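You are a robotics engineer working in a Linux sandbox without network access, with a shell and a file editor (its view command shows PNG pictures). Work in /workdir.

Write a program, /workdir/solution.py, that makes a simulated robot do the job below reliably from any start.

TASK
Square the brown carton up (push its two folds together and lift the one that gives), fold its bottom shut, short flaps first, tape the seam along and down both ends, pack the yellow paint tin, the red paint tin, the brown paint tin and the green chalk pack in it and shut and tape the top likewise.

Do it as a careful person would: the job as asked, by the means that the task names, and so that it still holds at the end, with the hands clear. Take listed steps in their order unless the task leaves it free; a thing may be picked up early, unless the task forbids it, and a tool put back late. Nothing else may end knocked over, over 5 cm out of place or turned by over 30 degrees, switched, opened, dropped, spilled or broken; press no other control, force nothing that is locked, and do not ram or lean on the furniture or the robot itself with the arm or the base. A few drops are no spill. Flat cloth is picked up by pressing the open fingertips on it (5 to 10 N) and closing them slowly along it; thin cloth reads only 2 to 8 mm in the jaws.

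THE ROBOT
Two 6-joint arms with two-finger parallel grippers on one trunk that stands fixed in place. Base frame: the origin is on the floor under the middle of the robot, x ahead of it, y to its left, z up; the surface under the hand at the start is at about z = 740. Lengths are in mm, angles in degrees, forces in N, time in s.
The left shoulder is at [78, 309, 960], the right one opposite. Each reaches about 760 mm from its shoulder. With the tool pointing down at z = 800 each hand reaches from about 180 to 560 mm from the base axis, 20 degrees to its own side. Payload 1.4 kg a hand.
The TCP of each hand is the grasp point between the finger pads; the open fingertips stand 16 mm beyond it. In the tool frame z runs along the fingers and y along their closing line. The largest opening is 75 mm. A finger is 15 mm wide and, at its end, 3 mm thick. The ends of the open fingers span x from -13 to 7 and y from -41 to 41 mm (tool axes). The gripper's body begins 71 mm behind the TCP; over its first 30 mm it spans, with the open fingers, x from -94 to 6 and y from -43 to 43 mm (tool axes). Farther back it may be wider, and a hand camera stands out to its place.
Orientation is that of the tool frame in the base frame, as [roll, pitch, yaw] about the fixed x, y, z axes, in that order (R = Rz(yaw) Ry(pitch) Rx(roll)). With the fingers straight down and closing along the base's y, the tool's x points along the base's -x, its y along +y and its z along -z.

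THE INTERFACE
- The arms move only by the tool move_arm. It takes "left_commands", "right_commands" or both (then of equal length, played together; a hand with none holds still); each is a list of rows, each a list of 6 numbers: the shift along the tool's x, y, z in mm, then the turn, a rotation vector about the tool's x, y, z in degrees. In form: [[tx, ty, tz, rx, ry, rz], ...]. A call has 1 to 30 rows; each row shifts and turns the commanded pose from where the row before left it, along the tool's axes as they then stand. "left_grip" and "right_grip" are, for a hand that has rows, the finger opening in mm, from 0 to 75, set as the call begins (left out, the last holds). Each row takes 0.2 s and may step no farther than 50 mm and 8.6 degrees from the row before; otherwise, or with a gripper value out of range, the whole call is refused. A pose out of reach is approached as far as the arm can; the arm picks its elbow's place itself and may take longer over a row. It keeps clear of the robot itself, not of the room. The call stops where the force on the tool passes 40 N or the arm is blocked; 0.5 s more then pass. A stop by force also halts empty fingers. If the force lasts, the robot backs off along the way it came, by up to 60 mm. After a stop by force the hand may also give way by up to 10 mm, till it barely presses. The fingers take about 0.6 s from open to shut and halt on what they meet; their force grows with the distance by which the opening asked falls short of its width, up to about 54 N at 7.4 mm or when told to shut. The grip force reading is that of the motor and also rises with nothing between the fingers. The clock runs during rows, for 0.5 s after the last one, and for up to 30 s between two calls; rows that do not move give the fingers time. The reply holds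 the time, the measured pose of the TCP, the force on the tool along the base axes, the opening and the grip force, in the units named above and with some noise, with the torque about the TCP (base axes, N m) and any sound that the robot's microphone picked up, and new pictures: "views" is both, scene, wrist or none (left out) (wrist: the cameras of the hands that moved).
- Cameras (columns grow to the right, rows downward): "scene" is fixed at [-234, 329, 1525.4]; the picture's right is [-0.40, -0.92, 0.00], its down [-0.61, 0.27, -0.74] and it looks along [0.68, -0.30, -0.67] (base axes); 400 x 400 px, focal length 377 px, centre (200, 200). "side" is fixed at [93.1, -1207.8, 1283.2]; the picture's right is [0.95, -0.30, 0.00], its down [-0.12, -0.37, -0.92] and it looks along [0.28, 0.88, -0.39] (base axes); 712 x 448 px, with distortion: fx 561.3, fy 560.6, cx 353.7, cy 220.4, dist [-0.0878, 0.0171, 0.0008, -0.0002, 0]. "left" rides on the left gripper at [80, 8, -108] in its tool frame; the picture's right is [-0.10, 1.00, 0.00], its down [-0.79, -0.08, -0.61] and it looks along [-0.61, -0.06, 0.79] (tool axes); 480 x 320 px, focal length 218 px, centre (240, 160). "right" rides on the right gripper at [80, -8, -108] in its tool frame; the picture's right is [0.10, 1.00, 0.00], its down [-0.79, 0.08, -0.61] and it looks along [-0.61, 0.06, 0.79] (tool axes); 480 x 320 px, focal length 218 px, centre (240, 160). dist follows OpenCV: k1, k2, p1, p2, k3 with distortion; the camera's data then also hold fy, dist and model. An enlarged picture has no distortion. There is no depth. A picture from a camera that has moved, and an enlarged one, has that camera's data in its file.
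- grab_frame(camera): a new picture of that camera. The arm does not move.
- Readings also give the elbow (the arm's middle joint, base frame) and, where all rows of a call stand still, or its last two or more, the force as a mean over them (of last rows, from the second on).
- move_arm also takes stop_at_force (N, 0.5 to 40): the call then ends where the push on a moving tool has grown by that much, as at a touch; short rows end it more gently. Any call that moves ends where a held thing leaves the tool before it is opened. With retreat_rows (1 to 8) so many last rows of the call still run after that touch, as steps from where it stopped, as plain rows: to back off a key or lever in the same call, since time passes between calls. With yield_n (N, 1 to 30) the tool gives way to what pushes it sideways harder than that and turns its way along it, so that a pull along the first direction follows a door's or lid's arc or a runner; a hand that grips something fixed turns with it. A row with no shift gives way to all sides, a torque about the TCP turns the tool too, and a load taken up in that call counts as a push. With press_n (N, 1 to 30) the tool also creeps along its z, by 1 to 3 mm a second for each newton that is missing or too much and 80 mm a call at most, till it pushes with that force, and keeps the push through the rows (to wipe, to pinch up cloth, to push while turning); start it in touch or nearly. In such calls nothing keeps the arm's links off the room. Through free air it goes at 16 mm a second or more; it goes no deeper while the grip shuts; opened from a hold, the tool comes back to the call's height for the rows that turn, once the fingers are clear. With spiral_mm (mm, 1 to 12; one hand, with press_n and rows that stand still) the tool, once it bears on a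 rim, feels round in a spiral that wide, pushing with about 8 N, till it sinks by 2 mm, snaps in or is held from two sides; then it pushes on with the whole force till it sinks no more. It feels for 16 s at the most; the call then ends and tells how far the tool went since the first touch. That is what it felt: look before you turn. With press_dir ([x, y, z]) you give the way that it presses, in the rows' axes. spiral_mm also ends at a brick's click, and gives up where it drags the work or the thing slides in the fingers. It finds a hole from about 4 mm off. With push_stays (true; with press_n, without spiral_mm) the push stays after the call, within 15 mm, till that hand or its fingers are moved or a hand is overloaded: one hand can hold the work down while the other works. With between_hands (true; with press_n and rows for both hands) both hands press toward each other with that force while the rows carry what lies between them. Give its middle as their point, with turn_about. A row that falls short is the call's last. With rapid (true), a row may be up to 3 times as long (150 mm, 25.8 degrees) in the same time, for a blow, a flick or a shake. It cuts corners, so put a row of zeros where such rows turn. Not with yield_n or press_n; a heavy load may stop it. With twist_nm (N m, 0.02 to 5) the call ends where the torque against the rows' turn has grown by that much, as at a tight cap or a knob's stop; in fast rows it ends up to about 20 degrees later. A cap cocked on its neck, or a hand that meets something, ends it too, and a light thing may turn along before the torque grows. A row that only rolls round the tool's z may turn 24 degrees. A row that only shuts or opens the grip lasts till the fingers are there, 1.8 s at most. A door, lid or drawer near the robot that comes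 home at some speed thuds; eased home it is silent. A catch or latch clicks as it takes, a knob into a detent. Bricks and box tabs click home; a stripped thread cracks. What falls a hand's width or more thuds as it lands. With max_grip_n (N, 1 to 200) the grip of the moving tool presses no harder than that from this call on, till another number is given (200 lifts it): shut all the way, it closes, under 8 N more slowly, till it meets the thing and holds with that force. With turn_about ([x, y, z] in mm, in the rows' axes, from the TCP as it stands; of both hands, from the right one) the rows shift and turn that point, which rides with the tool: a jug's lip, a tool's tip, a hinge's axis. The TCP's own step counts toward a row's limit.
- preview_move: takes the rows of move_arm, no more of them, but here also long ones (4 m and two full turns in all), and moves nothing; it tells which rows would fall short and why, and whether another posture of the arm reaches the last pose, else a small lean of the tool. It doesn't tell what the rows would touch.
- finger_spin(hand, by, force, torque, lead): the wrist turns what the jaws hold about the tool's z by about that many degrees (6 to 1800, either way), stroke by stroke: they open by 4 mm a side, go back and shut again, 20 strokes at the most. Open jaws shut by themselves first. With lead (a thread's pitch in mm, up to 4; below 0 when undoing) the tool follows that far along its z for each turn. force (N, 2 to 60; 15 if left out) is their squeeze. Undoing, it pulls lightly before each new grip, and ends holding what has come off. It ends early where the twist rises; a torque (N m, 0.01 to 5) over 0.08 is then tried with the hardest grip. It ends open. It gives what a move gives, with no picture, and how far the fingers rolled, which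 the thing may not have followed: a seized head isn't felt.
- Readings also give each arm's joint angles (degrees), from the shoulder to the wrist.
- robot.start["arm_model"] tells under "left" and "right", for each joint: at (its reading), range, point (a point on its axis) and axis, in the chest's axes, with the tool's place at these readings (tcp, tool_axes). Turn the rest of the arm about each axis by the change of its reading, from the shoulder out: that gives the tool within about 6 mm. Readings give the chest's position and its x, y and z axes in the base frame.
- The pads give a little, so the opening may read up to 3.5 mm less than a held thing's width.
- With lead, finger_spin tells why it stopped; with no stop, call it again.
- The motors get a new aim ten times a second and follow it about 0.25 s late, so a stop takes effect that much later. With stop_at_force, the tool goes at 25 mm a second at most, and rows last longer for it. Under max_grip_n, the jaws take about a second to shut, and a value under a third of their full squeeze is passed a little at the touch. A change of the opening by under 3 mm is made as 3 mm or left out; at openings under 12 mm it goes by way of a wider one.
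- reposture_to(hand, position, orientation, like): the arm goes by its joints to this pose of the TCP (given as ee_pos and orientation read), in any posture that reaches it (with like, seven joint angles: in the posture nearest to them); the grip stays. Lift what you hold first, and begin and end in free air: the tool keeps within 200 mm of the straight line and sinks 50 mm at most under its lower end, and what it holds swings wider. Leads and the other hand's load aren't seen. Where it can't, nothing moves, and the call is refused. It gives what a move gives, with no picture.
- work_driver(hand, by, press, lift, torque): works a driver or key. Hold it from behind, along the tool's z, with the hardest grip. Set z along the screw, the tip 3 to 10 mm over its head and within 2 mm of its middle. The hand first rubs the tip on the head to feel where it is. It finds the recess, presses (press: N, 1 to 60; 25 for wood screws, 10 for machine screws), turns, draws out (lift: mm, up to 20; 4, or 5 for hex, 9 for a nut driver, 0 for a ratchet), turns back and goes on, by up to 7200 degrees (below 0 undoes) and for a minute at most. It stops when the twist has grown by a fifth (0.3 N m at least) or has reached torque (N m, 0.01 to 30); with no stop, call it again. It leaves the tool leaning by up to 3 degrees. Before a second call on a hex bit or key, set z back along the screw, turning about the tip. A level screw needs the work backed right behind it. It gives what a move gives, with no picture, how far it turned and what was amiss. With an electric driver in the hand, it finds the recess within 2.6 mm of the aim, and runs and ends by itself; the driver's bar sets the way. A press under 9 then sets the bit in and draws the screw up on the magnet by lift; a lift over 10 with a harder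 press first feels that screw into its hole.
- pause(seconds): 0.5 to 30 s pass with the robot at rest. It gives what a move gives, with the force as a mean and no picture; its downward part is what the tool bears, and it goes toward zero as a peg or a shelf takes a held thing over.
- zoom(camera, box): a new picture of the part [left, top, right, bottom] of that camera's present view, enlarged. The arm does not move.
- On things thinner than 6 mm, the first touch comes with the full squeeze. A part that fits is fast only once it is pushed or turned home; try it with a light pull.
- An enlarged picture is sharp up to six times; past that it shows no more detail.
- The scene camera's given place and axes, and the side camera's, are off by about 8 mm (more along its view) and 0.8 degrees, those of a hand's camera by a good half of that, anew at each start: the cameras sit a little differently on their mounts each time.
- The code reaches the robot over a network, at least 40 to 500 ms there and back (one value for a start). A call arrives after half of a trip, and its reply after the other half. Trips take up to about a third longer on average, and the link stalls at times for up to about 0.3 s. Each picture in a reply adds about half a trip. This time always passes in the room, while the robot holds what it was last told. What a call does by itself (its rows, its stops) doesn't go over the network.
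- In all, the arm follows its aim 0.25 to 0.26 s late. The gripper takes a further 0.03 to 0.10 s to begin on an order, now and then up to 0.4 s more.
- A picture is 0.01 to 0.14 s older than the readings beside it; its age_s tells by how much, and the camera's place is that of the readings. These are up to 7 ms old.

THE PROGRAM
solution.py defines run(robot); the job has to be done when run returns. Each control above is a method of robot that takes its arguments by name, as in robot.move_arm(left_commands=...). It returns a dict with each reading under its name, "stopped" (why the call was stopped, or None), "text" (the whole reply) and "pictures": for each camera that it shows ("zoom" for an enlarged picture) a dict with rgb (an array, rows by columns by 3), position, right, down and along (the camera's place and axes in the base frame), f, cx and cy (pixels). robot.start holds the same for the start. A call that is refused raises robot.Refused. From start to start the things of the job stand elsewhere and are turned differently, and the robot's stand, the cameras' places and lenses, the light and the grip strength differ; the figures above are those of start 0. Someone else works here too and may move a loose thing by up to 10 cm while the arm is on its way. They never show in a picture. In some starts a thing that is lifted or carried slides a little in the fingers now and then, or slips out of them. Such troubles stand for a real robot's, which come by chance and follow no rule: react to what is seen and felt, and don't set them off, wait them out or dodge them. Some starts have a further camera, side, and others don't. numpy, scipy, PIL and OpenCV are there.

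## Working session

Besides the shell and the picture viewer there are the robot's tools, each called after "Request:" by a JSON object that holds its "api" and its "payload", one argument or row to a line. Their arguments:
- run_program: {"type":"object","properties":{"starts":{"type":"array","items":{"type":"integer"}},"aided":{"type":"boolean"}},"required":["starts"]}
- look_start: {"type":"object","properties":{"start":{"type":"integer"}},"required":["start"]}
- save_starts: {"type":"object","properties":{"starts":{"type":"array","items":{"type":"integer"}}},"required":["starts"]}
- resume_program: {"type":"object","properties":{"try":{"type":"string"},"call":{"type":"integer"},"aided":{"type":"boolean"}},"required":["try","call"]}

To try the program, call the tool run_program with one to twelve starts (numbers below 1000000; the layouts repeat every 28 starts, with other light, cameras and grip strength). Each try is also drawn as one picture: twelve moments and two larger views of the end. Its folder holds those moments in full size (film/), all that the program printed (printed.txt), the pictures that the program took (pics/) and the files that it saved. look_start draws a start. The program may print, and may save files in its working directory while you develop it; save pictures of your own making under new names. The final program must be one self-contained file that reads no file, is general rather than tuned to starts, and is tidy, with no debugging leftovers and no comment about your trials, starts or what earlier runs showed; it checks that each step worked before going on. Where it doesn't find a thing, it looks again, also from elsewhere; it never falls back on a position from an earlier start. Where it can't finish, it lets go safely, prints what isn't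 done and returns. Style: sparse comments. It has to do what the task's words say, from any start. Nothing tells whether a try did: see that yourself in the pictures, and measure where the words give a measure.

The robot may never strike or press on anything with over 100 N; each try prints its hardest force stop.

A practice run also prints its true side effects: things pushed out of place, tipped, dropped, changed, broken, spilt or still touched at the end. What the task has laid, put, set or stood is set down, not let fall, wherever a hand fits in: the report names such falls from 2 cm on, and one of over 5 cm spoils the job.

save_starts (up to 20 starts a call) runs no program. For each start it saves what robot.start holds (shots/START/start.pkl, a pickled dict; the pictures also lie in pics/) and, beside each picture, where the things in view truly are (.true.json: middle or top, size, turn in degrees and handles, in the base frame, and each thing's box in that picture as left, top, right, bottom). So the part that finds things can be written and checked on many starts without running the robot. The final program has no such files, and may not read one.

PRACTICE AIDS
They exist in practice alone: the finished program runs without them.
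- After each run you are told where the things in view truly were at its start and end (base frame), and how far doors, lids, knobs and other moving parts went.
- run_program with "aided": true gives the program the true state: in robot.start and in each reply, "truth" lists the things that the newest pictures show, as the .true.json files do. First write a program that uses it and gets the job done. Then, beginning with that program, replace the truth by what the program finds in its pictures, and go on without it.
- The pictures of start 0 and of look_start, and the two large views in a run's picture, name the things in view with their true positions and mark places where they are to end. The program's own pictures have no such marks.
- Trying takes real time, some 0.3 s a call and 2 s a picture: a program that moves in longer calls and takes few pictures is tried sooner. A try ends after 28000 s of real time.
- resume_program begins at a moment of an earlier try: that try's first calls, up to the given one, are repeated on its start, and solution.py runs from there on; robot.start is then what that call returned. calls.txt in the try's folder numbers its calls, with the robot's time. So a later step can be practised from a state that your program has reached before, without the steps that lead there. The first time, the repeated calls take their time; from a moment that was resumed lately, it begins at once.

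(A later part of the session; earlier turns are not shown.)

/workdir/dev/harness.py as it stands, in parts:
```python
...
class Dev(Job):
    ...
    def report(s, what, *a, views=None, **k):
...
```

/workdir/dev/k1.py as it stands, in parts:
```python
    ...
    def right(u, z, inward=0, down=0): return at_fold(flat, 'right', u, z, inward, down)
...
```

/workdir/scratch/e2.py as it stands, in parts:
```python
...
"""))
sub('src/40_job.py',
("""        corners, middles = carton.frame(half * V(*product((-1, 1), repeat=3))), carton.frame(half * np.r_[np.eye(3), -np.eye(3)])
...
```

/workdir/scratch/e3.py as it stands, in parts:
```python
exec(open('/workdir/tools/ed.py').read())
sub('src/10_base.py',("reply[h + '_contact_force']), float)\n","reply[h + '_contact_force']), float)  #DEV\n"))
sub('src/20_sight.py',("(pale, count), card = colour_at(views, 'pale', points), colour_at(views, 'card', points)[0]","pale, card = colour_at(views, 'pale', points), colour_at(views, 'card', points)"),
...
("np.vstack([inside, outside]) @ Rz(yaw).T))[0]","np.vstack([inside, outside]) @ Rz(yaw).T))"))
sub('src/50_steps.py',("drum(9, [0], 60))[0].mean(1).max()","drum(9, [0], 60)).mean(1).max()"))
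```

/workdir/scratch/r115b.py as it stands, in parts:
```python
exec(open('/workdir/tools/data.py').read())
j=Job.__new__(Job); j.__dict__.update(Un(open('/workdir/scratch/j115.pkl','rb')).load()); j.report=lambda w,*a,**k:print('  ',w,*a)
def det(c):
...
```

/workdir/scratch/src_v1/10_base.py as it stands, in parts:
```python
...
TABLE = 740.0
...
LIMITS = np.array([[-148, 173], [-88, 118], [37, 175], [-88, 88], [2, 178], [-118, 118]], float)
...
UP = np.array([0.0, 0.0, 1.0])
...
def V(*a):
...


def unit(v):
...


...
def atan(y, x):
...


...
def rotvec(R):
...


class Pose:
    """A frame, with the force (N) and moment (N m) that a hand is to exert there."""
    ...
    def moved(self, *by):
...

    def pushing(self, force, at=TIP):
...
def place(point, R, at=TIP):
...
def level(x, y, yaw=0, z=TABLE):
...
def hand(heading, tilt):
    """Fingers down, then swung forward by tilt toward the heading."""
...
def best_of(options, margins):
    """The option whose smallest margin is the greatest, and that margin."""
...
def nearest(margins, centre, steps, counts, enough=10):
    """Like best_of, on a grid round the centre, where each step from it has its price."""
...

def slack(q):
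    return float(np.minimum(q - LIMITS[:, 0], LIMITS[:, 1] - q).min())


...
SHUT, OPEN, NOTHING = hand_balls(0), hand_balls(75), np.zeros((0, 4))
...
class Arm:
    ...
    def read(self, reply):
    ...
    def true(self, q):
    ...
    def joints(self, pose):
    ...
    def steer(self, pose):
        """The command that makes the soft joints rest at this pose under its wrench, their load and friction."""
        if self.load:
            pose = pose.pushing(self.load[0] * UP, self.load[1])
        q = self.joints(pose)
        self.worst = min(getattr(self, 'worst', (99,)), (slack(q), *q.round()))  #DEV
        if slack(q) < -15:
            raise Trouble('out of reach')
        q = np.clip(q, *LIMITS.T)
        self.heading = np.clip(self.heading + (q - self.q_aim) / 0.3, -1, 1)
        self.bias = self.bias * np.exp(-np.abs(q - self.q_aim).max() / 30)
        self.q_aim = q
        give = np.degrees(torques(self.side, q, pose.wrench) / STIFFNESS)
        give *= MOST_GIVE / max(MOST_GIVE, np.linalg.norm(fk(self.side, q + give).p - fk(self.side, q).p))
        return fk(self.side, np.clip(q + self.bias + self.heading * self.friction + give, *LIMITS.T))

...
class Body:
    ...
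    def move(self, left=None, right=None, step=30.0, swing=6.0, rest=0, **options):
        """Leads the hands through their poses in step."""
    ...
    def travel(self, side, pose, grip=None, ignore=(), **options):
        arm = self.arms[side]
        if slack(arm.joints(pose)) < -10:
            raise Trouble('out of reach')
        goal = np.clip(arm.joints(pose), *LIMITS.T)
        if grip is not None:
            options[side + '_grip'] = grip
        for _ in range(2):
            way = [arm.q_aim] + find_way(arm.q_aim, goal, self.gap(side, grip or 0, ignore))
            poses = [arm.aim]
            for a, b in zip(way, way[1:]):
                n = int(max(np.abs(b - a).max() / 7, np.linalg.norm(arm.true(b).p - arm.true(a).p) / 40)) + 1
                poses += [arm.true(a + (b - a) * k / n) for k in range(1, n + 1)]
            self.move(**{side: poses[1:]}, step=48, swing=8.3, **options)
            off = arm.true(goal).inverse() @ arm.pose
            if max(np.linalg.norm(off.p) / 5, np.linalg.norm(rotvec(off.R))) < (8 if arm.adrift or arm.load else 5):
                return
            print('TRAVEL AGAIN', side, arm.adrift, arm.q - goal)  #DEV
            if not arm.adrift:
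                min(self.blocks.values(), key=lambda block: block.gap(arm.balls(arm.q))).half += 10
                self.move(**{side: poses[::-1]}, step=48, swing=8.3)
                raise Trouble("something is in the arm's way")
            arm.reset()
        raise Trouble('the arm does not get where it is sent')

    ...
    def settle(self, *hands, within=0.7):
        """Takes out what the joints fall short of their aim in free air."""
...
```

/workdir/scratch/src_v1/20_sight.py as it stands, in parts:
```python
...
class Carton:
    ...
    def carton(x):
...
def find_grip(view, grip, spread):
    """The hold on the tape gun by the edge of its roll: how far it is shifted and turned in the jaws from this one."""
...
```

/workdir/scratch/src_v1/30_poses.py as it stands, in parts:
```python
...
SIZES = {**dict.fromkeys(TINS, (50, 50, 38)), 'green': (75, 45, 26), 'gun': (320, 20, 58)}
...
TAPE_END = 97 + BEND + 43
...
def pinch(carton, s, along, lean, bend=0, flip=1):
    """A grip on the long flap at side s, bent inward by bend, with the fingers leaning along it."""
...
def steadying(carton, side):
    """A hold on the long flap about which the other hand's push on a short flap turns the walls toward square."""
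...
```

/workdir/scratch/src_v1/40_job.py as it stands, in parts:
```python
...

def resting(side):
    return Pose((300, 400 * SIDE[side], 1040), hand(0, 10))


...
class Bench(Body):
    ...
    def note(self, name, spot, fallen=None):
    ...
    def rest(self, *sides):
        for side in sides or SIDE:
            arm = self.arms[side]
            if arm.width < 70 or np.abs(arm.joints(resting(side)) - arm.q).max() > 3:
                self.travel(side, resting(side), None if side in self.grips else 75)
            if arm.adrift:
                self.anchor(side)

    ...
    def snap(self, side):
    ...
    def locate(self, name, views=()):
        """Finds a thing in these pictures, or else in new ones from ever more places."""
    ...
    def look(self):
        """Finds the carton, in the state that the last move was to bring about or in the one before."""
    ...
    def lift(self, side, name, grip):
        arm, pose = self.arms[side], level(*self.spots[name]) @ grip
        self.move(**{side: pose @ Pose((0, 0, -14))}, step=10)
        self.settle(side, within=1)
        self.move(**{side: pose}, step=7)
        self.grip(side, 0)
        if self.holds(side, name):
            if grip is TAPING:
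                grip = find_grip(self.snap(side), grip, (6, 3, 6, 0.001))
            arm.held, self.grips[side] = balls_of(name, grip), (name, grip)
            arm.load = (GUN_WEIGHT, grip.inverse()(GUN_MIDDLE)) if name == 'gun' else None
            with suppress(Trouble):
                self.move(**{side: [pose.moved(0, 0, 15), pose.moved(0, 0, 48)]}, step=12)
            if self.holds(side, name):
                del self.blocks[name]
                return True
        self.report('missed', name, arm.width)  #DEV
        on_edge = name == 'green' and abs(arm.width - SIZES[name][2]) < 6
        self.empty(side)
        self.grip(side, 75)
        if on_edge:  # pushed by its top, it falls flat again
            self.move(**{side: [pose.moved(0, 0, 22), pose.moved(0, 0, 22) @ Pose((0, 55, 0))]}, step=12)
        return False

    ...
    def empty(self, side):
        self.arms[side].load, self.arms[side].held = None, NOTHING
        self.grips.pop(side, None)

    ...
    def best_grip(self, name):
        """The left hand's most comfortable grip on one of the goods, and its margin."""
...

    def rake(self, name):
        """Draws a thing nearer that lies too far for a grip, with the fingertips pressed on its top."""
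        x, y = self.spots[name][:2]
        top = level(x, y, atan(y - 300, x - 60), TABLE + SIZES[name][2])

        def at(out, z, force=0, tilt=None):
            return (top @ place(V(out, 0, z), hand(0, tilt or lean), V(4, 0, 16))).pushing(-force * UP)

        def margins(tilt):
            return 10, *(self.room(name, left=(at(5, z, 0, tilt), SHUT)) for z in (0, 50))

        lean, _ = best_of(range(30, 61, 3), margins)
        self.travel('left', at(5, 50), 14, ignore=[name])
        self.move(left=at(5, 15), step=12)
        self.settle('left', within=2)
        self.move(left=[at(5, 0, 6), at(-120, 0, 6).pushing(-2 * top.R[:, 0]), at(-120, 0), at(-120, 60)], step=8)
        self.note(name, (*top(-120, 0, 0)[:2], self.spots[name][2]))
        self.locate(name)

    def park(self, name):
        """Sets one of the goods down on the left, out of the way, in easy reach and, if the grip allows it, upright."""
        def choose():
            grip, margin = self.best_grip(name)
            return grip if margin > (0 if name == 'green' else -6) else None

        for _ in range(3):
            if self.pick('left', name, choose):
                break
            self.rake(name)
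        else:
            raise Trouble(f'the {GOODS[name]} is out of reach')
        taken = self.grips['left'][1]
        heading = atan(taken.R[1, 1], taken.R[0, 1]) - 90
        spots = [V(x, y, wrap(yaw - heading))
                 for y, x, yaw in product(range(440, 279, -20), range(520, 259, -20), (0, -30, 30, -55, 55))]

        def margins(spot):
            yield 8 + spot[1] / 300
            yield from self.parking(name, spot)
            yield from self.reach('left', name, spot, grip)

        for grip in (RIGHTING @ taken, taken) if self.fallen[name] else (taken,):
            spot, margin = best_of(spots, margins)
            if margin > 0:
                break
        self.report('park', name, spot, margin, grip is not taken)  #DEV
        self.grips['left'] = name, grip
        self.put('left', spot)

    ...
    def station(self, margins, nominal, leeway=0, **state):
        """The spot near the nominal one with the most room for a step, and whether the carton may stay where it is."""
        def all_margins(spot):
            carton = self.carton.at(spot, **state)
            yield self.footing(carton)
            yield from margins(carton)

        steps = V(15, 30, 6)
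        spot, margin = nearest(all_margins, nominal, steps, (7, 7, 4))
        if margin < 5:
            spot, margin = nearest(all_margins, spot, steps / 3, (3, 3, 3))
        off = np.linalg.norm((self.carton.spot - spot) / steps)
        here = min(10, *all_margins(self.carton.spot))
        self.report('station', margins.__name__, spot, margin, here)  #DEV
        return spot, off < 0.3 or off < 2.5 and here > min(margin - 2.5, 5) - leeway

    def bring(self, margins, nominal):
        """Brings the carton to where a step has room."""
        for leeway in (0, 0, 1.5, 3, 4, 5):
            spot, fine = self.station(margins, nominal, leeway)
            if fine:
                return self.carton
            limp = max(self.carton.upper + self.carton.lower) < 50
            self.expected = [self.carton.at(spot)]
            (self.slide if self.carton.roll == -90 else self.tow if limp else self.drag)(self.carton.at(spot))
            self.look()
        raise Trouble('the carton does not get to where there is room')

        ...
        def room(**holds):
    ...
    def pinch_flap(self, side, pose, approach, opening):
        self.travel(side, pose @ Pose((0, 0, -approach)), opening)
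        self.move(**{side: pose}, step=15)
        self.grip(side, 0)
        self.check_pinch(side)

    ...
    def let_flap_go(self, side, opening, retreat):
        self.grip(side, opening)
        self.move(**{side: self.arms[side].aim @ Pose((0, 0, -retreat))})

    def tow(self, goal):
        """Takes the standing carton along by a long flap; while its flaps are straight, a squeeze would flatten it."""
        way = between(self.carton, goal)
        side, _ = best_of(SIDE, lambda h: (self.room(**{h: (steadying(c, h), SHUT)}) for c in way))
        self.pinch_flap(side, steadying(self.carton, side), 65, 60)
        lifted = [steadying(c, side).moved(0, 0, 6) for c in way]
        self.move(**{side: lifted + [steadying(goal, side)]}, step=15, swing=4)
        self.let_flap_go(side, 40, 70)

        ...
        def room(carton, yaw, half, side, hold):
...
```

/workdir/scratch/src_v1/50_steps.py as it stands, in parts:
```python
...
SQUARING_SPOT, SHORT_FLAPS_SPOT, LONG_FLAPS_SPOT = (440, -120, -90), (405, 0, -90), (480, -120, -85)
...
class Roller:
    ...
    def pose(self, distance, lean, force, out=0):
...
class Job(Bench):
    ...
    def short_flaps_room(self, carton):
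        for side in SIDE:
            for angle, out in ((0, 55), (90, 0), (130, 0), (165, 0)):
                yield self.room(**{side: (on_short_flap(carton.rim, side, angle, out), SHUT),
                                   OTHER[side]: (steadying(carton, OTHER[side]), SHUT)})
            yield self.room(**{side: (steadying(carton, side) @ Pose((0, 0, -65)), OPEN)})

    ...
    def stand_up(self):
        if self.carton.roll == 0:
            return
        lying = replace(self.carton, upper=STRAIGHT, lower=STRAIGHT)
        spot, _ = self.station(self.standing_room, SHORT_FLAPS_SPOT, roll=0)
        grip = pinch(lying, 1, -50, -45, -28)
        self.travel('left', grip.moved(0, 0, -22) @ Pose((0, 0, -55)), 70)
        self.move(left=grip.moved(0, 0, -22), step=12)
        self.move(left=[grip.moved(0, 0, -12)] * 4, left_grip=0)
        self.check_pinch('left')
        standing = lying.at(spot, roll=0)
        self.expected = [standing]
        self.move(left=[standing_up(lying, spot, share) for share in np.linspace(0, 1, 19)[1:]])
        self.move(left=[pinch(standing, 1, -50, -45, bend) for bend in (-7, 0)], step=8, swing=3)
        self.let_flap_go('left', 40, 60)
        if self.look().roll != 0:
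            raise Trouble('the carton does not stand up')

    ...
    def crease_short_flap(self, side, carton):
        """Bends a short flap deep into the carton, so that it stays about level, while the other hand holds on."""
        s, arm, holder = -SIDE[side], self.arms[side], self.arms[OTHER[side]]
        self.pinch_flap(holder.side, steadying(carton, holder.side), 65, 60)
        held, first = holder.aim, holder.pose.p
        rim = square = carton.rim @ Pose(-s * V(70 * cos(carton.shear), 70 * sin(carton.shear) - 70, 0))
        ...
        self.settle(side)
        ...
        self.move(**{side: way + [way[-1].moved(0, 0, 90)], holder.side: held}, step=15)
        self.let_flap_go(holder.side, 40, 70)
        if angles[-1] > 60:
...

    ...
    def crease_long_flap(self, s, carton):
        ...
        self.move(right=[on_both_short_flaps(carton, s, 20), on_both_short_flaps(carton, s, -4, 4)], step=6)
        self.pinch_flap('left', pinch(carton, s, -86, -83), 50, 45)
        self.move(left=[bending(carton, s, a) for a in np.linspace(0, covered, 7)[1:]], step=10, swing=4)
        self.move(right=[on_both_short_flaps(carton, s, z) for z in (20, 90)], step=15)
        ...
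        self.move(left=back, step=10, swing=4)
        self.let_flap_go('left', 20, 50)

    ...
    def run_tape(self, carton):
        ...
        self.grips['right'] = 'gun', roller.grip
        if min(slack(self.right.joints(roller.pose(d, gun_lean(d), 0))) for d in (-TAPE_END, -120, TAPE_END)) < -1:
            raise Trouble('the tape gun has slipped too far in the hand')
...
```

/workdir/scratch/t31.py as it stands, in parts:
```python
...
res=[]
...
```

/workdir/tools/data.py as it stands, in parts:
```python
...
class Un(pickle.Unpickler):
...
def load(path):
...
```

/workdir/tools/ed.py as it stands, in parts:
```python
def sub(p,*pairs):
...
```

```bash
cd /workdir; sed -n 40,70p runs/121_start115/calls.txt | tr '\n' ';'; echo; sed -n 39,66p runs/122_start115/calls.txt | tr '\n' ';'; echo; awk '$1>=39 && $1<=66' runs/122_start115/trace.txt | cut -c1-170; awk '$1>=39 && $1<=70' runs/122_start115/log.txt | cut -c1-200
```

```text
40 95.8 s move_arm;41 95.9 s grab_frame;42 97.8 s move_arm;43 98.0 s grab_frame;44 99.2 s move_arm;45 100.2 s move_arm;46 101.2 s move_arm;47 102.1 s move_arm;48 103.0 s move_arm;49 103.9 s move_arm;50 105.0 s move_arm;51 106.9 s move_arm;52 108.8 s move_arm;53 112.3 s move_arm;54 113.6 s move_arm;55 114.5 s move_arm;56 115.5 s move_arm;57 116.3 s move_arm;58 117.2 s move_arm;59 118.1 s move_arm;60 119.4 s move_arm;61 120.3 s move_arm;62 121.5 s move_arm;63 122.4 s move_arm;64 123.8 s move_arm;65 125.3 s move_arm;66 127.2 s move_arm;67 130.3 s move_arm;68 131.2 s reposture_to;69 134.9 s move_arm;70 135.1 s grab_frame;
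39 88.3 s move_arm;40 94.4 s move_arm;41 94.5 s grab_frame;42 96.3 s move_arm;43 96.5 s grab_frame;44 97.8 s move_arm;45 98.6 s move_arm;46 99.6 s move_arm;47 100.5 s move_arm;48 101.4 s move_arm;49 102.3 s move_arm;50 103.4 s move_arm;51 105.2 s move_arm;52 107.1 s move_arm;53 110.6 s move_arm;54 111.9 s move_arm;55 113.0 s move_arm;56 113.9 s move_arm;57 114.8 s move_arm;58 115.7 s move_arm;59 116.5 s move_arm;60 117.8 s move_arm;61 118.7 s move_arm;62 120.6 s move_arm;63 122.5 s move_arm;64 122.7 s grab_frame;65 125.9 s move_arm;66 129.0 s move_arm;
39 r tip [ 303.  -401.4 1023.5] err [ 0.3 -1.4 -0.8] rot [-0.1  0.1 -0.2] F [0. 0. 0.] [ 4.  -0.9  2.4] w 74.9
40 r tip [ 585.3 -499.   810.7] err [-1.9 -5.1  0.6] rot [-0.2 -0.  -0.5] F [0. 0. 0.] [-5.3  1.8  0.2] w 74.9
42 r tip [ 612.  -491.4  781.8] err [0.  3.7 1.7] rot [0.  0.1 0.3] F [0. 0. 0.] [-11.3   4.1   1.1] w 74.9
44 r tip [ 621.2 -494.2  769.8] err [1.3 2.9 1.7] rot [0.2 0.1 0.6] F [0. 0. 0.] [-8.4  3.   0.8] w 74.9
45 r tip [ 619.2 -499.1  766.7] err [-0.6 -2.  -1.4] rot [-0.3 -0.1 -0.4] F [0. 0. 0.] [-2.1  0.3 -0.1] w 74.9
46 r tip [ 618.2 -494.9  766.5] err [-1.6  2.3 -1.5] rot [0.2 0.4 0.2] F [0. 0. 0.] [ 4.2 -1.5 -3.1] w 74.9
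47 r tip [ 618.  -497.7  766.4] err [-1.8 -0.5 -1.7] rot [0.1 0.2 0.1] F [0. 0. 0.] [-2.2  1.9  1.8] w 74.9
48 r tip [ 619.  -495.5  766.8] err [-0.8  1.6 -1.3] rot [0.1 0.2 0.1] F [0. 0. 0.] [-2.5  1.5 -0.2] w 74.9
49 r tip [ 619.3 -498.8  768.2] err [-0.5 -1.7  0.1] rot [ 0.1 -0.  -0.2] F [0. 0. 0.] [-4.   2.  -0.8] w 74.9
50 r tip [ 629.7 -500.2  763.9] err [ 1.8 -2.4  7.3] rot [-0.2 -0.8 -0.2] F [0. 0. 0.] [-10.5   3.9   2.2] w 74.9
51 r tip [ 630.9 -500.5  764.4] err [ 3.1 -2.8  7.8] rot [-0.1 -0.9 -0.4] F [0. 0. 0.] [-10.4   4.    1. ] w 21.8
52 r tip [ 631.9 -501.3  803.5] err [ 4.  -3.6 -1.1] rot [ 0.1 -0.6 -0.4] F [0. 0. 0.] [-10.3   3.9  -5.3] w 21.8
53 r tip [ 405.1 -626.7  808.8] err [ 0.7 -1.   4.9] rot [ 0.1 -0.2 -0.5] F [0. 0. 0.] [-2.2  2.8 -4.5] w 21.8
54 r tip [ 404.5 -628.3  770.5] err [ 0.1 -2.6  4.6] rot [-0.1 -0.3 -0.2] F [0. 0. 0.] [-0.8  3.7 -3. ] w 21.8
55 r tip [ 407.9 -625.2  767.2] err [3.4 0.5 1.3] rot [ 0.1 -0.7  0. ] F [0. 0. 0.] [-3.7  3.9 -0.1] w 21.8
56 r tip [ 406.1 -626.5  767.2] err [ 1.7 -0.8  1.3] rot [ 0.1 -0.7 -0.1] F [0. 0. 0.] [-1.8  2.2 -1.5] w 21.8
57 r tip [ 407.7 -624.4  767.2] err [3.3 1.3 1.3] rot [ 0.1 -0.7  0.2] F [0. 0. 0.] [-1.1  0.2 -0.8] w 21.8
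58 r tip [ 405.8 -626.2  767.4] err [ 1.4 -0.5  1.5] rot [ 0.1 -0.7 -0.1] F [0. 0. 0.] [ 2.8 -3.3 -1.4] w 21.8
59 r tip [ 407.1 -624.4  767.4] err [2.6 1.3 1.5] rot [ 0.2 -0.4  0.2] F [0. 0. 0.] [-2.7  4.5 -2.2] w 21.8
60 r tip [ 407.8 -624.   766.3] err [ 3.3  1.7 10.4] rot [ 0.2 -0.7  0.2] F [0. 0. 0.] [-0.5 -2.1  1.7] w 21.8
61 r tip [ 406.6 -624.9  765. ] err [2.1 0.8 9.1] rot [ 0.1 -0.4  0.2] F [0. 0. 0.] [-1.  -1.7  7.2] w 21.8
62 r tip [ 398.2 -621.7  746.5] err [-6.2  4.1 -9.4] rot [0.  2.3 0.5] F [0. 0. 0.] [-0.3 -0.9  2.3] w 74.9
63 r tip [ 377.2 -644.5  817.7] err [-6.6  1.2 -9.1] rot [-0.1  2.2 -0. ] F [0. 0. 0.] [ 0.6  0.6 -2.4] w 74.9
65 r tip [ 303.8 -401.2 1023.8] err [ 1.  -1.2 -0.5] rot [-0.  -0.4  0.4] F [0. 0. 0.] [-0.2 -2.2  0.7] w 74.9
66 l tip [486.6 117.1 819.5] err [-2.8 -3.9  2. ] rot [ 0.   0.4 -0.5] F [0. 0. 0.] [-6.   2.9 -0.2] w 74.9
39 calibrate [ 490.4 -118.8  -96.5] 0.94 true [ 486.7 -117.4] -96.34 [-1.4  0.4  0.3 -0.4 -2.9 -0.1] [-0.3 -1.2  0.4 -3.4 -0.2 -0.2]
39 survey leaflet[864. -57. -76.] gun[ 701.5 -476.8   -3.5  740.9] yellow[520.2 207.5  -0.  739.3] red[508.2 113.2  -0.  737.8] brown[596.2 173.3  -0.  738.5] green[585.  327.4 -18.  741.1] yellow [-1
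41 close gun [ 701.5 -476.8   -3.5  740.9] [ 706.3 -477.    -3.6  739.6] 0.79 true [ 699.5 -479.5  769. ] -5.00 0
43 close gun [ 706.3 -477.    -3.6  739.6] [ 705.2 -479.4   -4.2  740.7] 0.93 true [ 699.5 -479.5  769. ] -5.00 0
52 low 0
64 close gun [ 442.3 -555.8   44. ] [ 438.4 -559.4   44.2  743.3] 0.94 true [ 436.7 -557.2  769. ] 44.00 0
67 close red [508.2 113.2  -0.  737.8] [505.  114.8  -0.  738.1] 0.96 true [508.1 112.6 759. ] 166.00 0
69 close red [505.  114.8  -0.  738.1] [505.2 115.9   0.  737.8] 0.96 true [508.1 112.6 759. ] 166.00 0
```

```bash
cd /workdir; cat > scratch/t32.py <<'E'
import glob,re
for f in sorted(glob.glob('/workdir/runs/12[02]_*/trace.txt')):
    rows=[l for l in open(f) if l.split()[1]=='r']; out=[]
    def p(l):
        g=re.findall(r'\[([^\]]*)\]',l); return [float(x) for x in g[0].split()],[float(x) for x in g[1].split()],float(l.split()[-1])
    for a,b in zip(rows,rows[1:]):
        (ta,ea,wa),(tb,eb,wb)=p(a),p(b)
        if wa>70 and 15<wb<26 and tb[2]<790: out.append('%s pick %.1f'%(b.split()[0],eb[2]))
        if wb>70 and 15<wa<26 and ta[2]<790: out.append('put %.1f>%.1f z%.0f |'%(ea[2],eb[2],tb[2]))
    print(f.split('/')[-2],*out)
E
python3 scratch/t32.py
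```

```text
120_start56 51 pick 5.1 put 4.1>2.0 z756 | 468 pick -1.9 put 1.0>1.0 z751 | 1079 pick 4.2 put 0.4>-12.7 z743 | 1190 pick 3.9 put 2.5>-1.3 z759 | 1296 pick 0.2 put 2.4>-5.8 z747 | 1421 pick 5.4 put 0.9>1.1 z760 | 1533 pick 5.6 put 3.9>-3.4 z750 |
120_start62 49 pick 0.6 put 2.9>3.5 z758 | 430 pick -0.0 put 2.5>-2.8 z754 | 942 pick 1.2 put -1.4>-0.9 z756 | 1047 pick -0.1 put 0.7>0.8 z755 |
120_start70 52 pick 0.6 put 3.5>-3.0 z752 | 445 pick 3.3 put -1.0>-1.0 z759 | 976 pick 4.1 put -1.4>-1.6 z759 | 1081 pick 4.6 put 4.6>4.1 z759 |
120_start71 51 pick 4.7 put 5.2>6.2 z761 | 455 pick -0.1 put -3.6>-4.0 z754 | 1017 pick 4.9 put 3.3>5.1 z766 | 1059 pick 3.7 put 4.9>5.8 z760 | 1083 pick -0.7 put -1.1>-0.6 z756 | 1188 pick -3.0 put -3.7>-2.7 z752 |
120_start72 48 pick 0.6 put 6.0>7.1 z762 | 443 pick -1.1 put 0.0>0.6 z756 | 1020 pick 7.5 put 1.9>2.4 z766 | 1129 pick -0.5 put 1.9>1.9 z757 |
120_start74 50 pick 2.8 put 5.2>-2.2 z752 | 456 pick 4.0 put 3.2>3.6 z760 | 1027 pick 4.6 put 0.6>1.5 z763 | 1137 pick 2.1 put 0.9>1.1 z755 |
120_start75 50 pick 2.4 put 2.6>-2.0 z752 | 461 pick -1.5 put 0.4>0.3 z752 | 1011 pick -0.1 put 1.9>1.8 z755 | 1122 pick 5.6 put 5.1>-2.9 z752 |
120_start76 50 pick 2.6 put 1.7>-3.1 z751 | 482 pick 5.5 put 1.4>1.4 z759 | 974 pick -0.6 put 2.6>-9.9 z741 | 1076 pick 4.5 put 3.4>-1.9 z753 |
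120_start77 48 pick -0.9 put 3.5>4.2 z759 | 525 pick 1.8 put 1.2>1.6 z760 | 1069 pick 3.1 put 1.2>1.7 z761 | 1178 pick 2.9 put 2.9>3.8 z758 |
120_start78 48 pick 0.1 put 2.2>3.0 z758 | 459 pick -0.9 put 0.7>1.0 z757 | 965 pick 4.8 put 1.3>2.3 z760 | 1074 pick 6.7 put 7.1>8.0 z762 |
120_start79 50 pick 2.8 put 4.9>5.8 z760 | 457 pick 0.2 put -1.6>-1.1 z756 | 1003 pick -3.1 put 0.2>0.9 z754 | 1111 pick -1.1 put 0.8>1.2 z756 |
120_start80 52 pick 4.5 put 4.0>2.2 z757 | 473 pick 2.6 put -1.2>-0.5 z757 | 1016 pick 4.1 put 0.2>0.3 z758 | 1122 pick -2.2 1139 pick -1.9 put -3.2>-3.2 z751 |
122_start112 51 pick 1.6 put 1.8>-3.9 z751 |
122_start115 51 pick 7.8 put 9.1>-9.4 z746 |
```

```bash
cd /workdir; cat > scratch/e4.py <<'E'
exec(open('/workdir/tools/ed.py').read())
s=open('src/40_job.py').read()
a=s.index("    def rake(self, name):"); b=s.index("    def park(self, name):")
s=s[:a]+'''    def rake(self, name):
        """Draws a thing that no grip reaches toward the open table, with the fingertips pressed on its top."""
        x, y = self.spots[name][:2]
        top = level(x, y, atan(y - 250, x - 400), TABLE + SIZES[name][2])

        def at(lean, out, z, force=0):
            return place(top(out, 0, z), hand(*lean), V(4, 0, 16)).pushing(-force * UP)

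        def margins(lean):
            return 10, *(self.room(name, left=(at(lean, out, z), SHUT)) for out, z in product((5, -120), (0, 50)))

        headings = atan(y - 300, x - 60) + V(0, -30, 30, -60, 60, -85, 85, -110, 110)
        lean, margin = best_of(product(headings, range(30, 61, 3)), margins)
        self.report('rake', name, lean, margin)  #DEV
        self.travel('left', at(lean, 5, 50), 14, ignore=[name])
        self.move(left=at(lean, 5, 15), step=12)
        self.settle('left', within=2)
        drawn = at(lean, -120, 0, 6).pushing(-2 * top.R[:, 0])
        self.move(left=[at(lean, 5, 0, 6), drawn, at(lean, -120, 0), at(lean, -120, 60)], step=8)
        self.note(name, (*top(-120, 0, 0)[:2], self.spots[name][2]))
        self.locate(name)

'''+s[b:]
open('src/40_job.py','w').write(s)
sub('src/40_job.py',
("lean, margin = best_of(product(headings","lean, _ = best_of(product(headings"),
("self.report('rake', name, lean, margin)","self.report('rake', name, lean, _)"),
("""                grip = find_grip(self.snap(side), grip, (6, 3, 6, 0.001))
""","""                grip = find_grip(self.snap(side), grip, (6, 3, 6, 0.001))
            else:
                grip = grip.moved(0, 0, arm.pose.p[2] - pose.p[2])
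"""),
("""        self.arms[side].load, self.arms[side].held = None, NOTHING
""","""        arm = self.arms[side]
        if arm.load:
            arm.bias = np.zeros(6)
        arm.load, arm.held = None, NOTHING
"""),
("""        \"\"\"Brings the carton to where a step has room.\"\"\"
        for leeway in (0, 0, 1.5, 3, 4, 5):
            spot, fine = self.station(margins, nominal, leeway)
            if fine:
                return self.carton
            limp = max(self.carton.upper + self.carton.lower) < 50
            self.expected = [self.carton.at(spot)]
            (self.slide if self.carton.roll == -90 else self.tow if limp else self.drag)(self.carton.at(spot))
            self.look()
""","""        \"\"\"Brings the carton to where a step has room. Where a small correction misses, the next one aims beyond.\"\"\"
        beyond = np.zeros(3)
        for leeway in (0, 0, 1.5, 3, 6, 10):
            spot, fine = self.station(margins, nominal, leeway)
            if fine:
                return self.carton
            limp = max(self.carton.upper + self.carton.lower) < 50
            small = np.abs((spot - self.carton.spot) / STEPS).max() < 1.5
            goal = self.carton.at(spot + small * beyond)
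            self.expected = [goal]
            (self.slide if self.carton.roll == -90 else self.tow if limp else self.drag)(goal)
            beyond = small * np.clip(beyond + 0.7 * (spot - self.look().spot), -0.7 * STEPS, 0.7 * STEPS)
"""),
("""        steps = V(15, 30, 6)
        spot, margin = nearest(all_margins, nominal, steps, (7, 7, 4))
        if margin < 5:
            spot, margin = nearest(all_margins, spot, steps / 3, (3, 3, 3))
        off = np.linalg.norm((self.carton.spot - spot) / steps)
""","""        spot, margin = nearest(all_margins, nominal, STEPS, (7, 7, 4))
        if margin < 5:
            spot, margin = nearest(all_margins, spot, STEPS / 3, (3, 3, 3))
        off = np.linalg.norm((self.carton.spot - spot) / STEPS)
"""),
("""def resting(side):""","""STEPS = V(15, 30, 6)  # of the search for a spot, in x, y and yaw


def resting(side):"""),
("""        self.travel(side, pose @ Pose((0, 0, -approach)), opening)""","""        self.travel(side, pose.moved(approach), opening)"""),
("""self.arms[side].aim @ Pose((0, 0, -retreat))})""","""self.arms[side].aim.moved(retreat)})"""),
("steadying(self.carton, side), 65, 60)","steadying(self.carton, side), 50 * UP, 60)"),
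("self.let_flap_go(side, 40, 70)","self.let_flap_go(side, 40, 52 * UP)"))
sub('src/50_steps.py',
("steadying(carton, side) @ Pose((0, 0, -65)), OPEN)","steadying(carton, side).moved(0, 0, 52), OPEN)"),
("self.let_flap_go('left', 40, 60)","self.let_flap_go('left', 40, 52 * UP)"),
("steadying(carton, holder.side), 65, 60)","steadying(carton, holder.side), 50 * UP, 60)"),
("self.let_flap_go(holder.side, 40, 70)","self.let_flap_go(holder.side, 40, 52 * UP)"),
("        self.pinch_flap('left', pinch(carton, s, -86, -83), 50, 45)\n","        grip = pinch(carton, s, -86, -83)\n        self.pinch_flap('left', grip, -50 * grip.R[:, 2], 45)\n"),
("self.let_flap_go('left', 20, 50)","self.let_flap_go('left', 20, -50 * back[-1].R[:, 2])"))
E
python3 scratch/e4.py; sed -n 1,12p src/40_job.py; cat > scratch/t33.py <<'E'
exec(open('/workdir/tools/data.py').read())
n,state=Un(open('/workdir/runs/122_start112/state_1.pkl','rb')).load()
j=Job.__new__(Job); j.__dict__.update(state)
class Done(Exception): pass
def rep(w,*a,**k):
    if w=='rake': j.res=a; raise Done
j.report=rep
for name,spots in (('green',[(219,65,-115),(200,65,-115),(200,0,-90),(200,150,-90),(200,65,-30),(200,65,30),(230,-100,30),(200,250,-90),(190,300,-90),(700,150,0),(760,50,0),(520,-200,30)]),('red',[(200,65,0),(190,150,0),(200,-80,0),(190,300,0),(760,50,0)])):
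    old=j.spots[name]
    for s in spots:
        j.note(name,s); j.blocks.pop('leaflet',None); m=j.best_grip(name)[1]
        try: j.rake(name)
        except Done: pass
        d=unit(V(400-s[0],250-s[1]))*120; j.note(name,(s[0]+d[0],s[1]+d[1],s[2]))
        print(name,s,'grip %.1f'%m,'rake',V(*j.res[1]),'%.1f'%j.res[2],'after %.1f'%j.best_grip(name)[1])
    j.note(name,old)
j=Job.__new__(Job); j.__dict__.update(Un(open('/workdir/scratch/j115.pkl','rb')).load()); j.report=lambda w,*a,**k:print('  ',w,*a)
for spot in ((455,-30,-96),(456,-18,-93.8),(458,-29,-91.5),(456,-38,-92.7),(460,0,-90)):
    c=replace(j.carton,shear=85).at(spot); print(spot,min(j.short_flaps_room(c)))
j.station(j.short_flaps_room,SHORT_FLAPS_SPOT)
E
python3 scratch/t33.py
```

```text
# ---------------------------------------------------------------- looking and moving things

STEPS = V(15, 30, 6)  # of the search for a spot, in x, y and yaw


def resting(side):
    return Pose((300, 400 * SIDE[side], 1040), hand(0, 10))


def between(a, b, count=None):
green (219, 65, -115) grip 1.8 rake [-115.9   48. ] 6.2 after 10.0
green (200, 65, -115) grip -5.1 rake [-119.2   54. ] -0.6 after 10.0
green (200, 0, -90) grip -15.7 rake [-125.   57.] 4.2 after 10.0
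green (200, 150, -90) grip -15.0 rake [-107.   48.] -5.4 after 10.0
green (200, 65, -30) grip -5.2 rake [-119.2   54. ] -0.6 after 10.0
green (200, 65, 30) grip -5.2 rake [-119.2   54. ] -0.6 after 10.0
green (230, -100, 30) grip 8.7 rake [-97.  60.] 10.0 after 10.0
green (200, 250, -90) grip -15.0 rake [40.3 51. ] -7.0 after 10.0
green (190, 300, -90) grip -18.9 rake [85. 36.] -6.2 after 10.0
green (700, 150, 0) grip 10.0 rake [16.8 51. ] 10.0 after 10.0
green (760, 50, 0) grip -62.1 rake [-19.7  60. ] -32.9 after 10.0
green (520, -200, 30) grip -168.1 rake [-47.4  51. ] 10.0 after 6.5
red (200, 65, 0) grip -2.6 rake [-119.2   54. ] -0.6 after 10.0
red (190, 150, 0) grip -3.1 rake [-109.1   54. ] -8.0 after 10.0
red (200, -80, 0) grip -1.6 rake [-129.8   60. ] 8.3 after 10.0
red (190, 300, 0) grip -3.3 rake [85. 36.] -6.2 after 10.0
red (760, 50, 0) grip -62.3 rake [-19.7  60. ] -34.1 after 10.0
(455, -30, -96) 0.5034207442177134
(456, -18, -93.8) -14.716421194322859
(458, -29, -91.5) -36.07914757855403
(456, -38, -92.7) -25.793558274019908
(460, 0, -90) -51.477121554835676
   station short_flaps_room [450. -30. -96.] 2.3700658011113607 -26.91588790016214
```

```bash
cd /workdir; cat > scratch/e5.py <<'E'
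exec(open('/workdir/tools/ed.py').read())
sub('src/40_job.py',
("""        self.travel(side, pose.moved(approach), opening)""","""        self.travel(side, pose @ Pose((0, 0, -approach)), opening)"""),
("""self.arms[side].aim.moved(retreat)})""","""self.arms[side].aim @ Pose((0, 0, -retreat))})"""),
("steadying(self.carton, side), 50 * UP, 60)","steadying(self.carton, side), 65, 60)"),
("self.let_flap_go(side, 40, 52 * UP)","self.let_flap_go(side, 40, 65)"),
("margin > (0 if name == 'green' else -6)","margin > (0 if name == 'green' else -3)"))
sub('src/50_steps.py',
("steadying(carton, side).moved(0, 0, 52), OPEN)})","steadying(carton, side) @ Pose((0, 0, -65)), OPEN)}) + 4"),
("self.let_flap_go('left', 40, 52 * UP)","self.let_flap_go('left', 40, 60)"),
("steadying(carton, holder.side), 50 * UP, 60)","steadying(carton, holder.side), 65, 60)"),
("self.let_flap_go(holder.side, 40, 52 * UP)","self.let_flap_go(holder.side, 40, 65)"),
("        grip = pinch(carton, s, -86, -83)\n        self.pinch_flap('left', grip, -50 * grip.R[:, 2], 45)\n","        self.pinch_flap('left', pinch(carton, s, -86, -83), 50, 45)\n"),
("self.let_flap_go('left', 20, -50 * back[-1].R[:, 2])","self.let_flap_go('left', 20, 50)"),
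("(-TAPE_END, -120, TAPE_END)) < -1:","(-TAPE_END, -120, TAPE_END)) < -2.5:"))
sub('src/10_base.py',
("""def slack(q):
    return float(np.minimum(q - LIMITS[:, 0], LIMITS[:, 1] - q).min())
""",'''def unstretched(q):
    """The posture with the elbow bent to its limit where it was straighter; the hand falls short along the arm."""
    short = max(0, LIMITS[2, 0] - q[2])
    back = 0.49 * min(short, 23)
    return q + (0, -back, short, back - short, 0, 0) if short else q


def slack(q):
    """The degrees left to the nearest joint limit; beyond the arm's reach, about the mm by which it is too short."""
    bent = unstretched(q)
    left = np.minimum(bent - LIMITS[:, 0], LIMITS[:, 1] - bent)
    left[2] -= (bent[2] - q[2]) / 2
    return float(left.min())
'''),
("        q = np.clip(q, *LIMITS.T)\n","        q = np.clip(unstretched(q), *LIMITS.T)\n"),
("goal = np.clip(arm.joints(pose), *LIMITS.T)","goal = np.clip(unstretched(arm.joints(pose)), *LIMITS.T)"),
("np.clip(q + self.bias + self.heading * self.friction + give, *LIMITS.T)","np.clip(unstretched(q + self.bias + self.heading * self.friction + give), *LIMITS.T)"))
E
python3 scratch/e5.py; python3 scratch/t33.py; cat > scratch/t34.py <<'E'
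exec(open('/workdir/tools/data.py').read())
j=Job.__new__(Job); j.__dict__.update(Un(open('/workdir/scratch/j115.pkl','rb')).load())
for x in (520,530,535,540,545,550,560):
    p=Pose((x,-100,950),hand(0,10)); q=j.right.joints(p); r=j.right.true(np.clip(unstretched(q),*LIMITS.T)); o=j.right.true(np.clip(q,*LIMITS.T))
    print(x,q,round(slack(q),1),r.p-p.p,rotvec(r.R@p.R.T),'old',o.p-p.p)
import pickle; print(pickle.load(open('/workdir/shots/115/start.pkl','rb'))['arm_model']['right'])
E
python3 scratch/t34.py | cut -c1-900
```

```text
green (219, 65, -115) grip 1.8 rake [-115.9   48. ] 6.2 after 10.0
green (200, 65, -115) grip -5.1 rake [-119.2   54. ] -0.6 after 10.0
green (200, 0, -90) grip -15.7 rake [-125.   57.] 4.2 after 10.0
green (200, 150, -90) grip -15.0 rake [-107.   48.] -5.4 after 10.0
green (200, 65, -30) grip -5.2 rake [-119.2   54. ] -0.6 after 10.0
green (200, 65, 30) grip -5.2 rake [-119.2   54. ] -0.6 after 10.0
green (230, -100, 30) grip 8.7 rake [-97.  60.] 10.0 after 10.0
green (200, 250, -90) grip -15.0 rake [40.3 51. ] -7.0 after 10.0
green (190, 300, -90) grip -18.9 rake [85. 36.] -6.2 after 10.0
green (700, 150, 0) grip 10.0 rake [16.8 51. ] 10.0 after 10.0
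green (760, 50, 0) grip -31.0 rake [-19.7  60. ] -16.5 after 10.0
green (520, -200, 30) grip -84.1 rake [-47.4  51. ] 10.0 after 6.5
red (200, 65, 0) grip -2.6 rake [-119.2   54. ] -0.6 after 10.0
red (190, 150, 0) grip -3.1 rake [-109.1   54. ] -8.0 after 10.0
red (200, -80, 0) grip -1.6 rake [-129.8   60. ] 8.3 after 10.0
red (190, 300, 0) grip -3.3 rake [85. 36.] -6.2 after 10.0
red (760, 50, 0) grip -31.2 rake [-19.7  60. ] -17.1 after 10.0
(455, -30, -96) 4.766584676680324
(456, -18, -93.8) 3.571312466016913
(458, -29, -91.5) -9.47613327633282
(456, -38, -92.7) -0.30799871387838884
(460, 0, -90) -15.827613903036351
   station short_flaps_room [455. -30. -96.] 4.766584676680324 -1.0124933550532855
520 [ 22.7  64.6 -32.9 142.8  93.9  22.5] -35.0 [-33.2 -13.9 -19.8] [-0.1  0.2 -0. ] old [ -60.9  -25.5 -104.3]
530 [ 22.3  65.1 -46.6 156.1  93.9  22.1] -41.8 [-40.7 -16.7 -23.5] [-0.1  0.3 -0. ] old [ -70.6  -29.  -107.7]
535 [ 22.1  65.3 -53.5 162.8  93.8  21.9] -45.3 [-44.4 -18.  -25.3] [-0.2  0.4 -0. ] old [ -75.4  -30.6 -109.3]
540 [ 21.9  65.6 -60.5 169.6  93.8  21.7] -48.8 [-48.2 -19.4 -27.1] [-0.2  0.4  0. ] old [ -80.3  -32.3 -111. ]
545 [ 21.7  65.8 -67.6 176.6  93.8  21.5] -52.3 [-52.  -20.7 -28.9] [-0.2  0.5 -0. ] old [ -85.2  -33.9 -112.6]
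550 [ 21.5  66.  -74.8 183.5  93.7  21.3] -55.9 [-55.9 -22.  -30.7] [-0.2  0.5  0. ] old [ -90.1  -35.5 -114.2]
560 [ 21.1  66.4 -89.4 197.7  93.7  21. ] -63.2 [-63.6 -24.6 -34.2] [-0.2  0.6  0. ] old [ -99.9  -38.7 -117.3]
{'at': [34.59, 22.03, 0.0, 84.52, 74.31, 89.67, 34.38], 'range': [[-148.0, 173.0], [-88.0, 118.0], [0.0, 0.0], [2.0, 175.0], [-88.0, 88.0], [2.0, 178.0], [-118.0, 118.0]], 'point': [[60.0, -300.0, -40.9], [76.5, -288.6, 0.0], [76.5, -288.6, 0.0], [158.0, -232.4, 244.7], [365.4, -89.4, 232.4], [397.0, -67.6, 157.9], [363.9, -90.2, 123.2]], 'axis': [[0.0, 0.0, 1.0], [-0.5677, 0.8233, 0.0], [0.0, 0.0, 0.0], [-0.5677, 0.8233, 0.0], [-0.5677, 0.8233, 0.0], [-0.8232, -0.5676, 0.0151], [-0.0156, -0.0038, -0.9999]], 'slides': [False, False, False, False, False, False, False], 'tcp': [317.9, -90.8, -7.1], 'tool_axes': [[-0.9999, -0.0036, 0.0157], [-0.0037, 1.0, -0.0038], [-0.0156, -0.0038, -0.9999]]}
```

```bash
cd /workdir && ls && cat tools/final.sh && tools/final.sh && wc solution.py && awk 'length>120' solution.py && python3 scratch/unused.py && diff scratch/final_v1.py solution.py
```

```text
__pycache__
dev
pics
runs
scratch
shots
solution.py
src
start0
tools
#!/bin/bash
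cd /workdir; cat src/00_head.py src/10_base.py src/20_sight.py src/30_poses.py src/40_job.py src/50_steps.py src/60_run.py | grep -v '#DEV' > solution.py; python3 -m py_compile solution.py; wc solution.py
 2032 11848 96069 solution.py
 2032 11848 96069 solution.py
unused globals []
unused methods []
unread attrs set()
self attrs never set {'shear', 'y', 'lower', 'x', 'yaw', 'upper'}
200a201,207
> def unstretched(q):
>     """The posture with the elbow bent to its limit where it was straighter; the hand falls short along the arm."""
>     short = max(0, LIMITS[2, 0] - q[2])
>     back = 0.49 * min(short, 23)
>     return q + (0, -back, short, back - short, 0, 0) if short else q
> 
> 
202c209,213
<     return float(np.minimum(q - LIMITS[:, 0], LIMITS[:, 1] - q).min())
---
>     """The degrees left to the nearest joint limit; beyond the arm's reach, about the mm by which it is too short."""
>     bent = unstretched(q)
>     left = np.minimum(bent - LIMITS[:, 0], LIMITS[:, 1] - bent)
>     left[2] -= (bent[2] - q[2]) / 2
>     return float(left.min())
328c339
<         q = np.clip(q, *LIMITS.T)
---
>         q = np.clip(unstretched(q), *LIMITS.T)
334c345
<         return fk(self.side, np.clip(q + self.bias + self.heading * self.friction + give, *LIMITS.T))
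---
>         return fk(self.side, np.clip(unstretched(q + self.bias + self.heading * self.friction + give), *LIMITS.T))
406c417
<         goal = np.clip(arm.joints(pose), *LIMITS.T)
---
>         goal = np.clip(unstretched(arm.joints(pose)), *LIMITS.T)
1019a1031,1033
> STEPS = V(15, 30, 6)  # of the search for a spot, in x, y and yaw
> 
> 
1258a1273,1274
>             else:
>                 grip = grip.moved(0, 0, arm.pose.p[2] - pose.p[2])
1277c1293,1296
<         self.arms[side].load, self.arms[side].held = None, NOTHING
---
>         arm = self.arms[side]
>         if arm.load:
>             arm.bias = np.zeros(6)
>         arm.load, arm.held = None, NOTHING
1350c1369
<         """Draws a thing nearer that lies too far for a grip, with the fingertips pressed on its top."""
---
>         """Draws a thing that no grip reaches toward the open table, with the fingertips pressed on its top."""
1352c1371
<         top = level(x, y, atan(y - 300, x - 60), TABLE + SIZES[name][2])
---
>         top = level(x, y, atan(y - 250, x - 400), TABLE + SIZES[name][2])
1354,1355c1373,1374
<         def at(out, z, force=0, tilt=None):
<             return (top @ place(V(out, 0, z), hand(0, tilt or lean), V(4, 0, 16))).pushing(-force * UP)
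---
>         def at(lean, out, z, force=0):
>             return place(top(out, 0, z), hand(*lean), V(4, 0, 16)).pushing(-force * UP)
1357,1358c1376,1377
<         def margins(tilt):
<             return 10, *(self.room(name, left=(at(5, z, 0, tilt), SHUT)) for z in (0, 50))
---
>         def margins(lean):
>             return 10, *(self.room(name, left=(at(lean, out, z), SHUT)) for out, z in product((5, -120), (0, 50)))
1360,1362c1379,1382
<         lean, _ = best_of(range(30, 61, 3), margins)
<         self.travel('left', at(5, 50), 14, ignore=[name])
<         self.move(left=at(5, 15), step=12)
---
>         headings = atan(y - 300, x - 60) + V(0, -30, 30, -60, 60, -85, 85, -110, 110)
>         lean, _ = best_of(product(headings, range(30, 61, 3)), margins)
>         self.travel('left', at(lean, 5, 50), 14, ignore=[name])
>         self.move(left=at(lean, 5, 15), step=12)
1364c1384,1385
<         self.move(left=[at(5, 0, 6), at(-120, 0, 6).pushing(-2 * top.R[:, 0]), at(-120, 0), at(-120, 60)], step=8)
---
>         drawn = at(lean, -120, 0, 6).pushing(-2 * top.R[:, 0])
>         self.move(left=[at(lean, 5, 0, 6), drawn, at(lean, -120, 0), at(lean, -120, 60)], step=8)
1372c1393
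<             return grip if margin > (0 if name == 'green' else -6) else None
---
>             return grip if margin > (0 if name == 'green' else -3) else None
1423,1424c1444
<         steps = V(15, 30, 6)
<         spot, margin = nearest(all_margins, nominal, steps, (7, 7, 4))
---
>         spot, margin = nearest(all_margins, nominal, STEPS, (7, 7, 4))
1426,1427c1446,1447
<             spot, margin = nearest(all_margins, spot, steps / 3, (3, 3, 3))
<         off = np.linalg.norm((self.carton.spot - spot) / steps)
---
>             spot, margin = nearest(all_margins, spot, STEPS / 3, (3, 3, 3))
>         off = np.linalg.norm((self.carton.spot - spot) / STEPS)
1432,1433c1452,1454
<         """Brings the carton to where a step has room."""
<         for leeway in (0, 0, 1.5, 3, 4, 5):
---
>         """Brings the carton to where a step has room. Where a small correction misses, the next one aims beyond."""
>         beyond = np.zeros(3)
>         for leeway in (0, 0, 1.5, 3, 6, 10):
1438,1440c1459,1463
<             self.expected = [self.carton.at(spot)]
<             (self.slide if self.carton.roll == -90 else self.tow if limp else self.drag)(self.carton.at(spot))
<             self.look()
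---
>             small = np.abs((spot - self.carton.spot) / STEPS).max() < 1.5
>             goal = self.carton.at(spot + small * beyond)
>             self.expected = [goal]
>             (self.slide if self.carton.roll == -90 else self.tow if limp else self.drag)(goal)
>             beyond = small * np.clip(beyond + 0.7 * (spot - self.look().spot), -0.7 * STEPS, 0.7 * STEPS)
1509c1532
<         self.let_flap_go(side, 40, 70)
---
>         self.let_flap_go(side, 40, 65)
1729c1752
<             yield self.room(**{side: (steadying(carton, side) @ Pose((0, 0, -65)), OPEN)})
---
>             yield self.room(**{side: (steadying(carton, side) @ Pose((0, 0, -65)), OPEN)}) + 4
1791c1814
<         self.let_flap_go(holder.side, 40, 70)
---
>         self.let_flap_go(holder.side, 40, 65)
1854c1877
<         if min(slack(self.right.joints(roller.pose(d, gun_lean(d), 0))) for d in (-TAPE_END, -120, TAPE_END)) < -1:
---
>         if min(slack(self.right.joints(roller.pose(d, gun_lean(d), 0))) for d in (-TAPE_END, -120, TAPE_END)) < -2.5:
```

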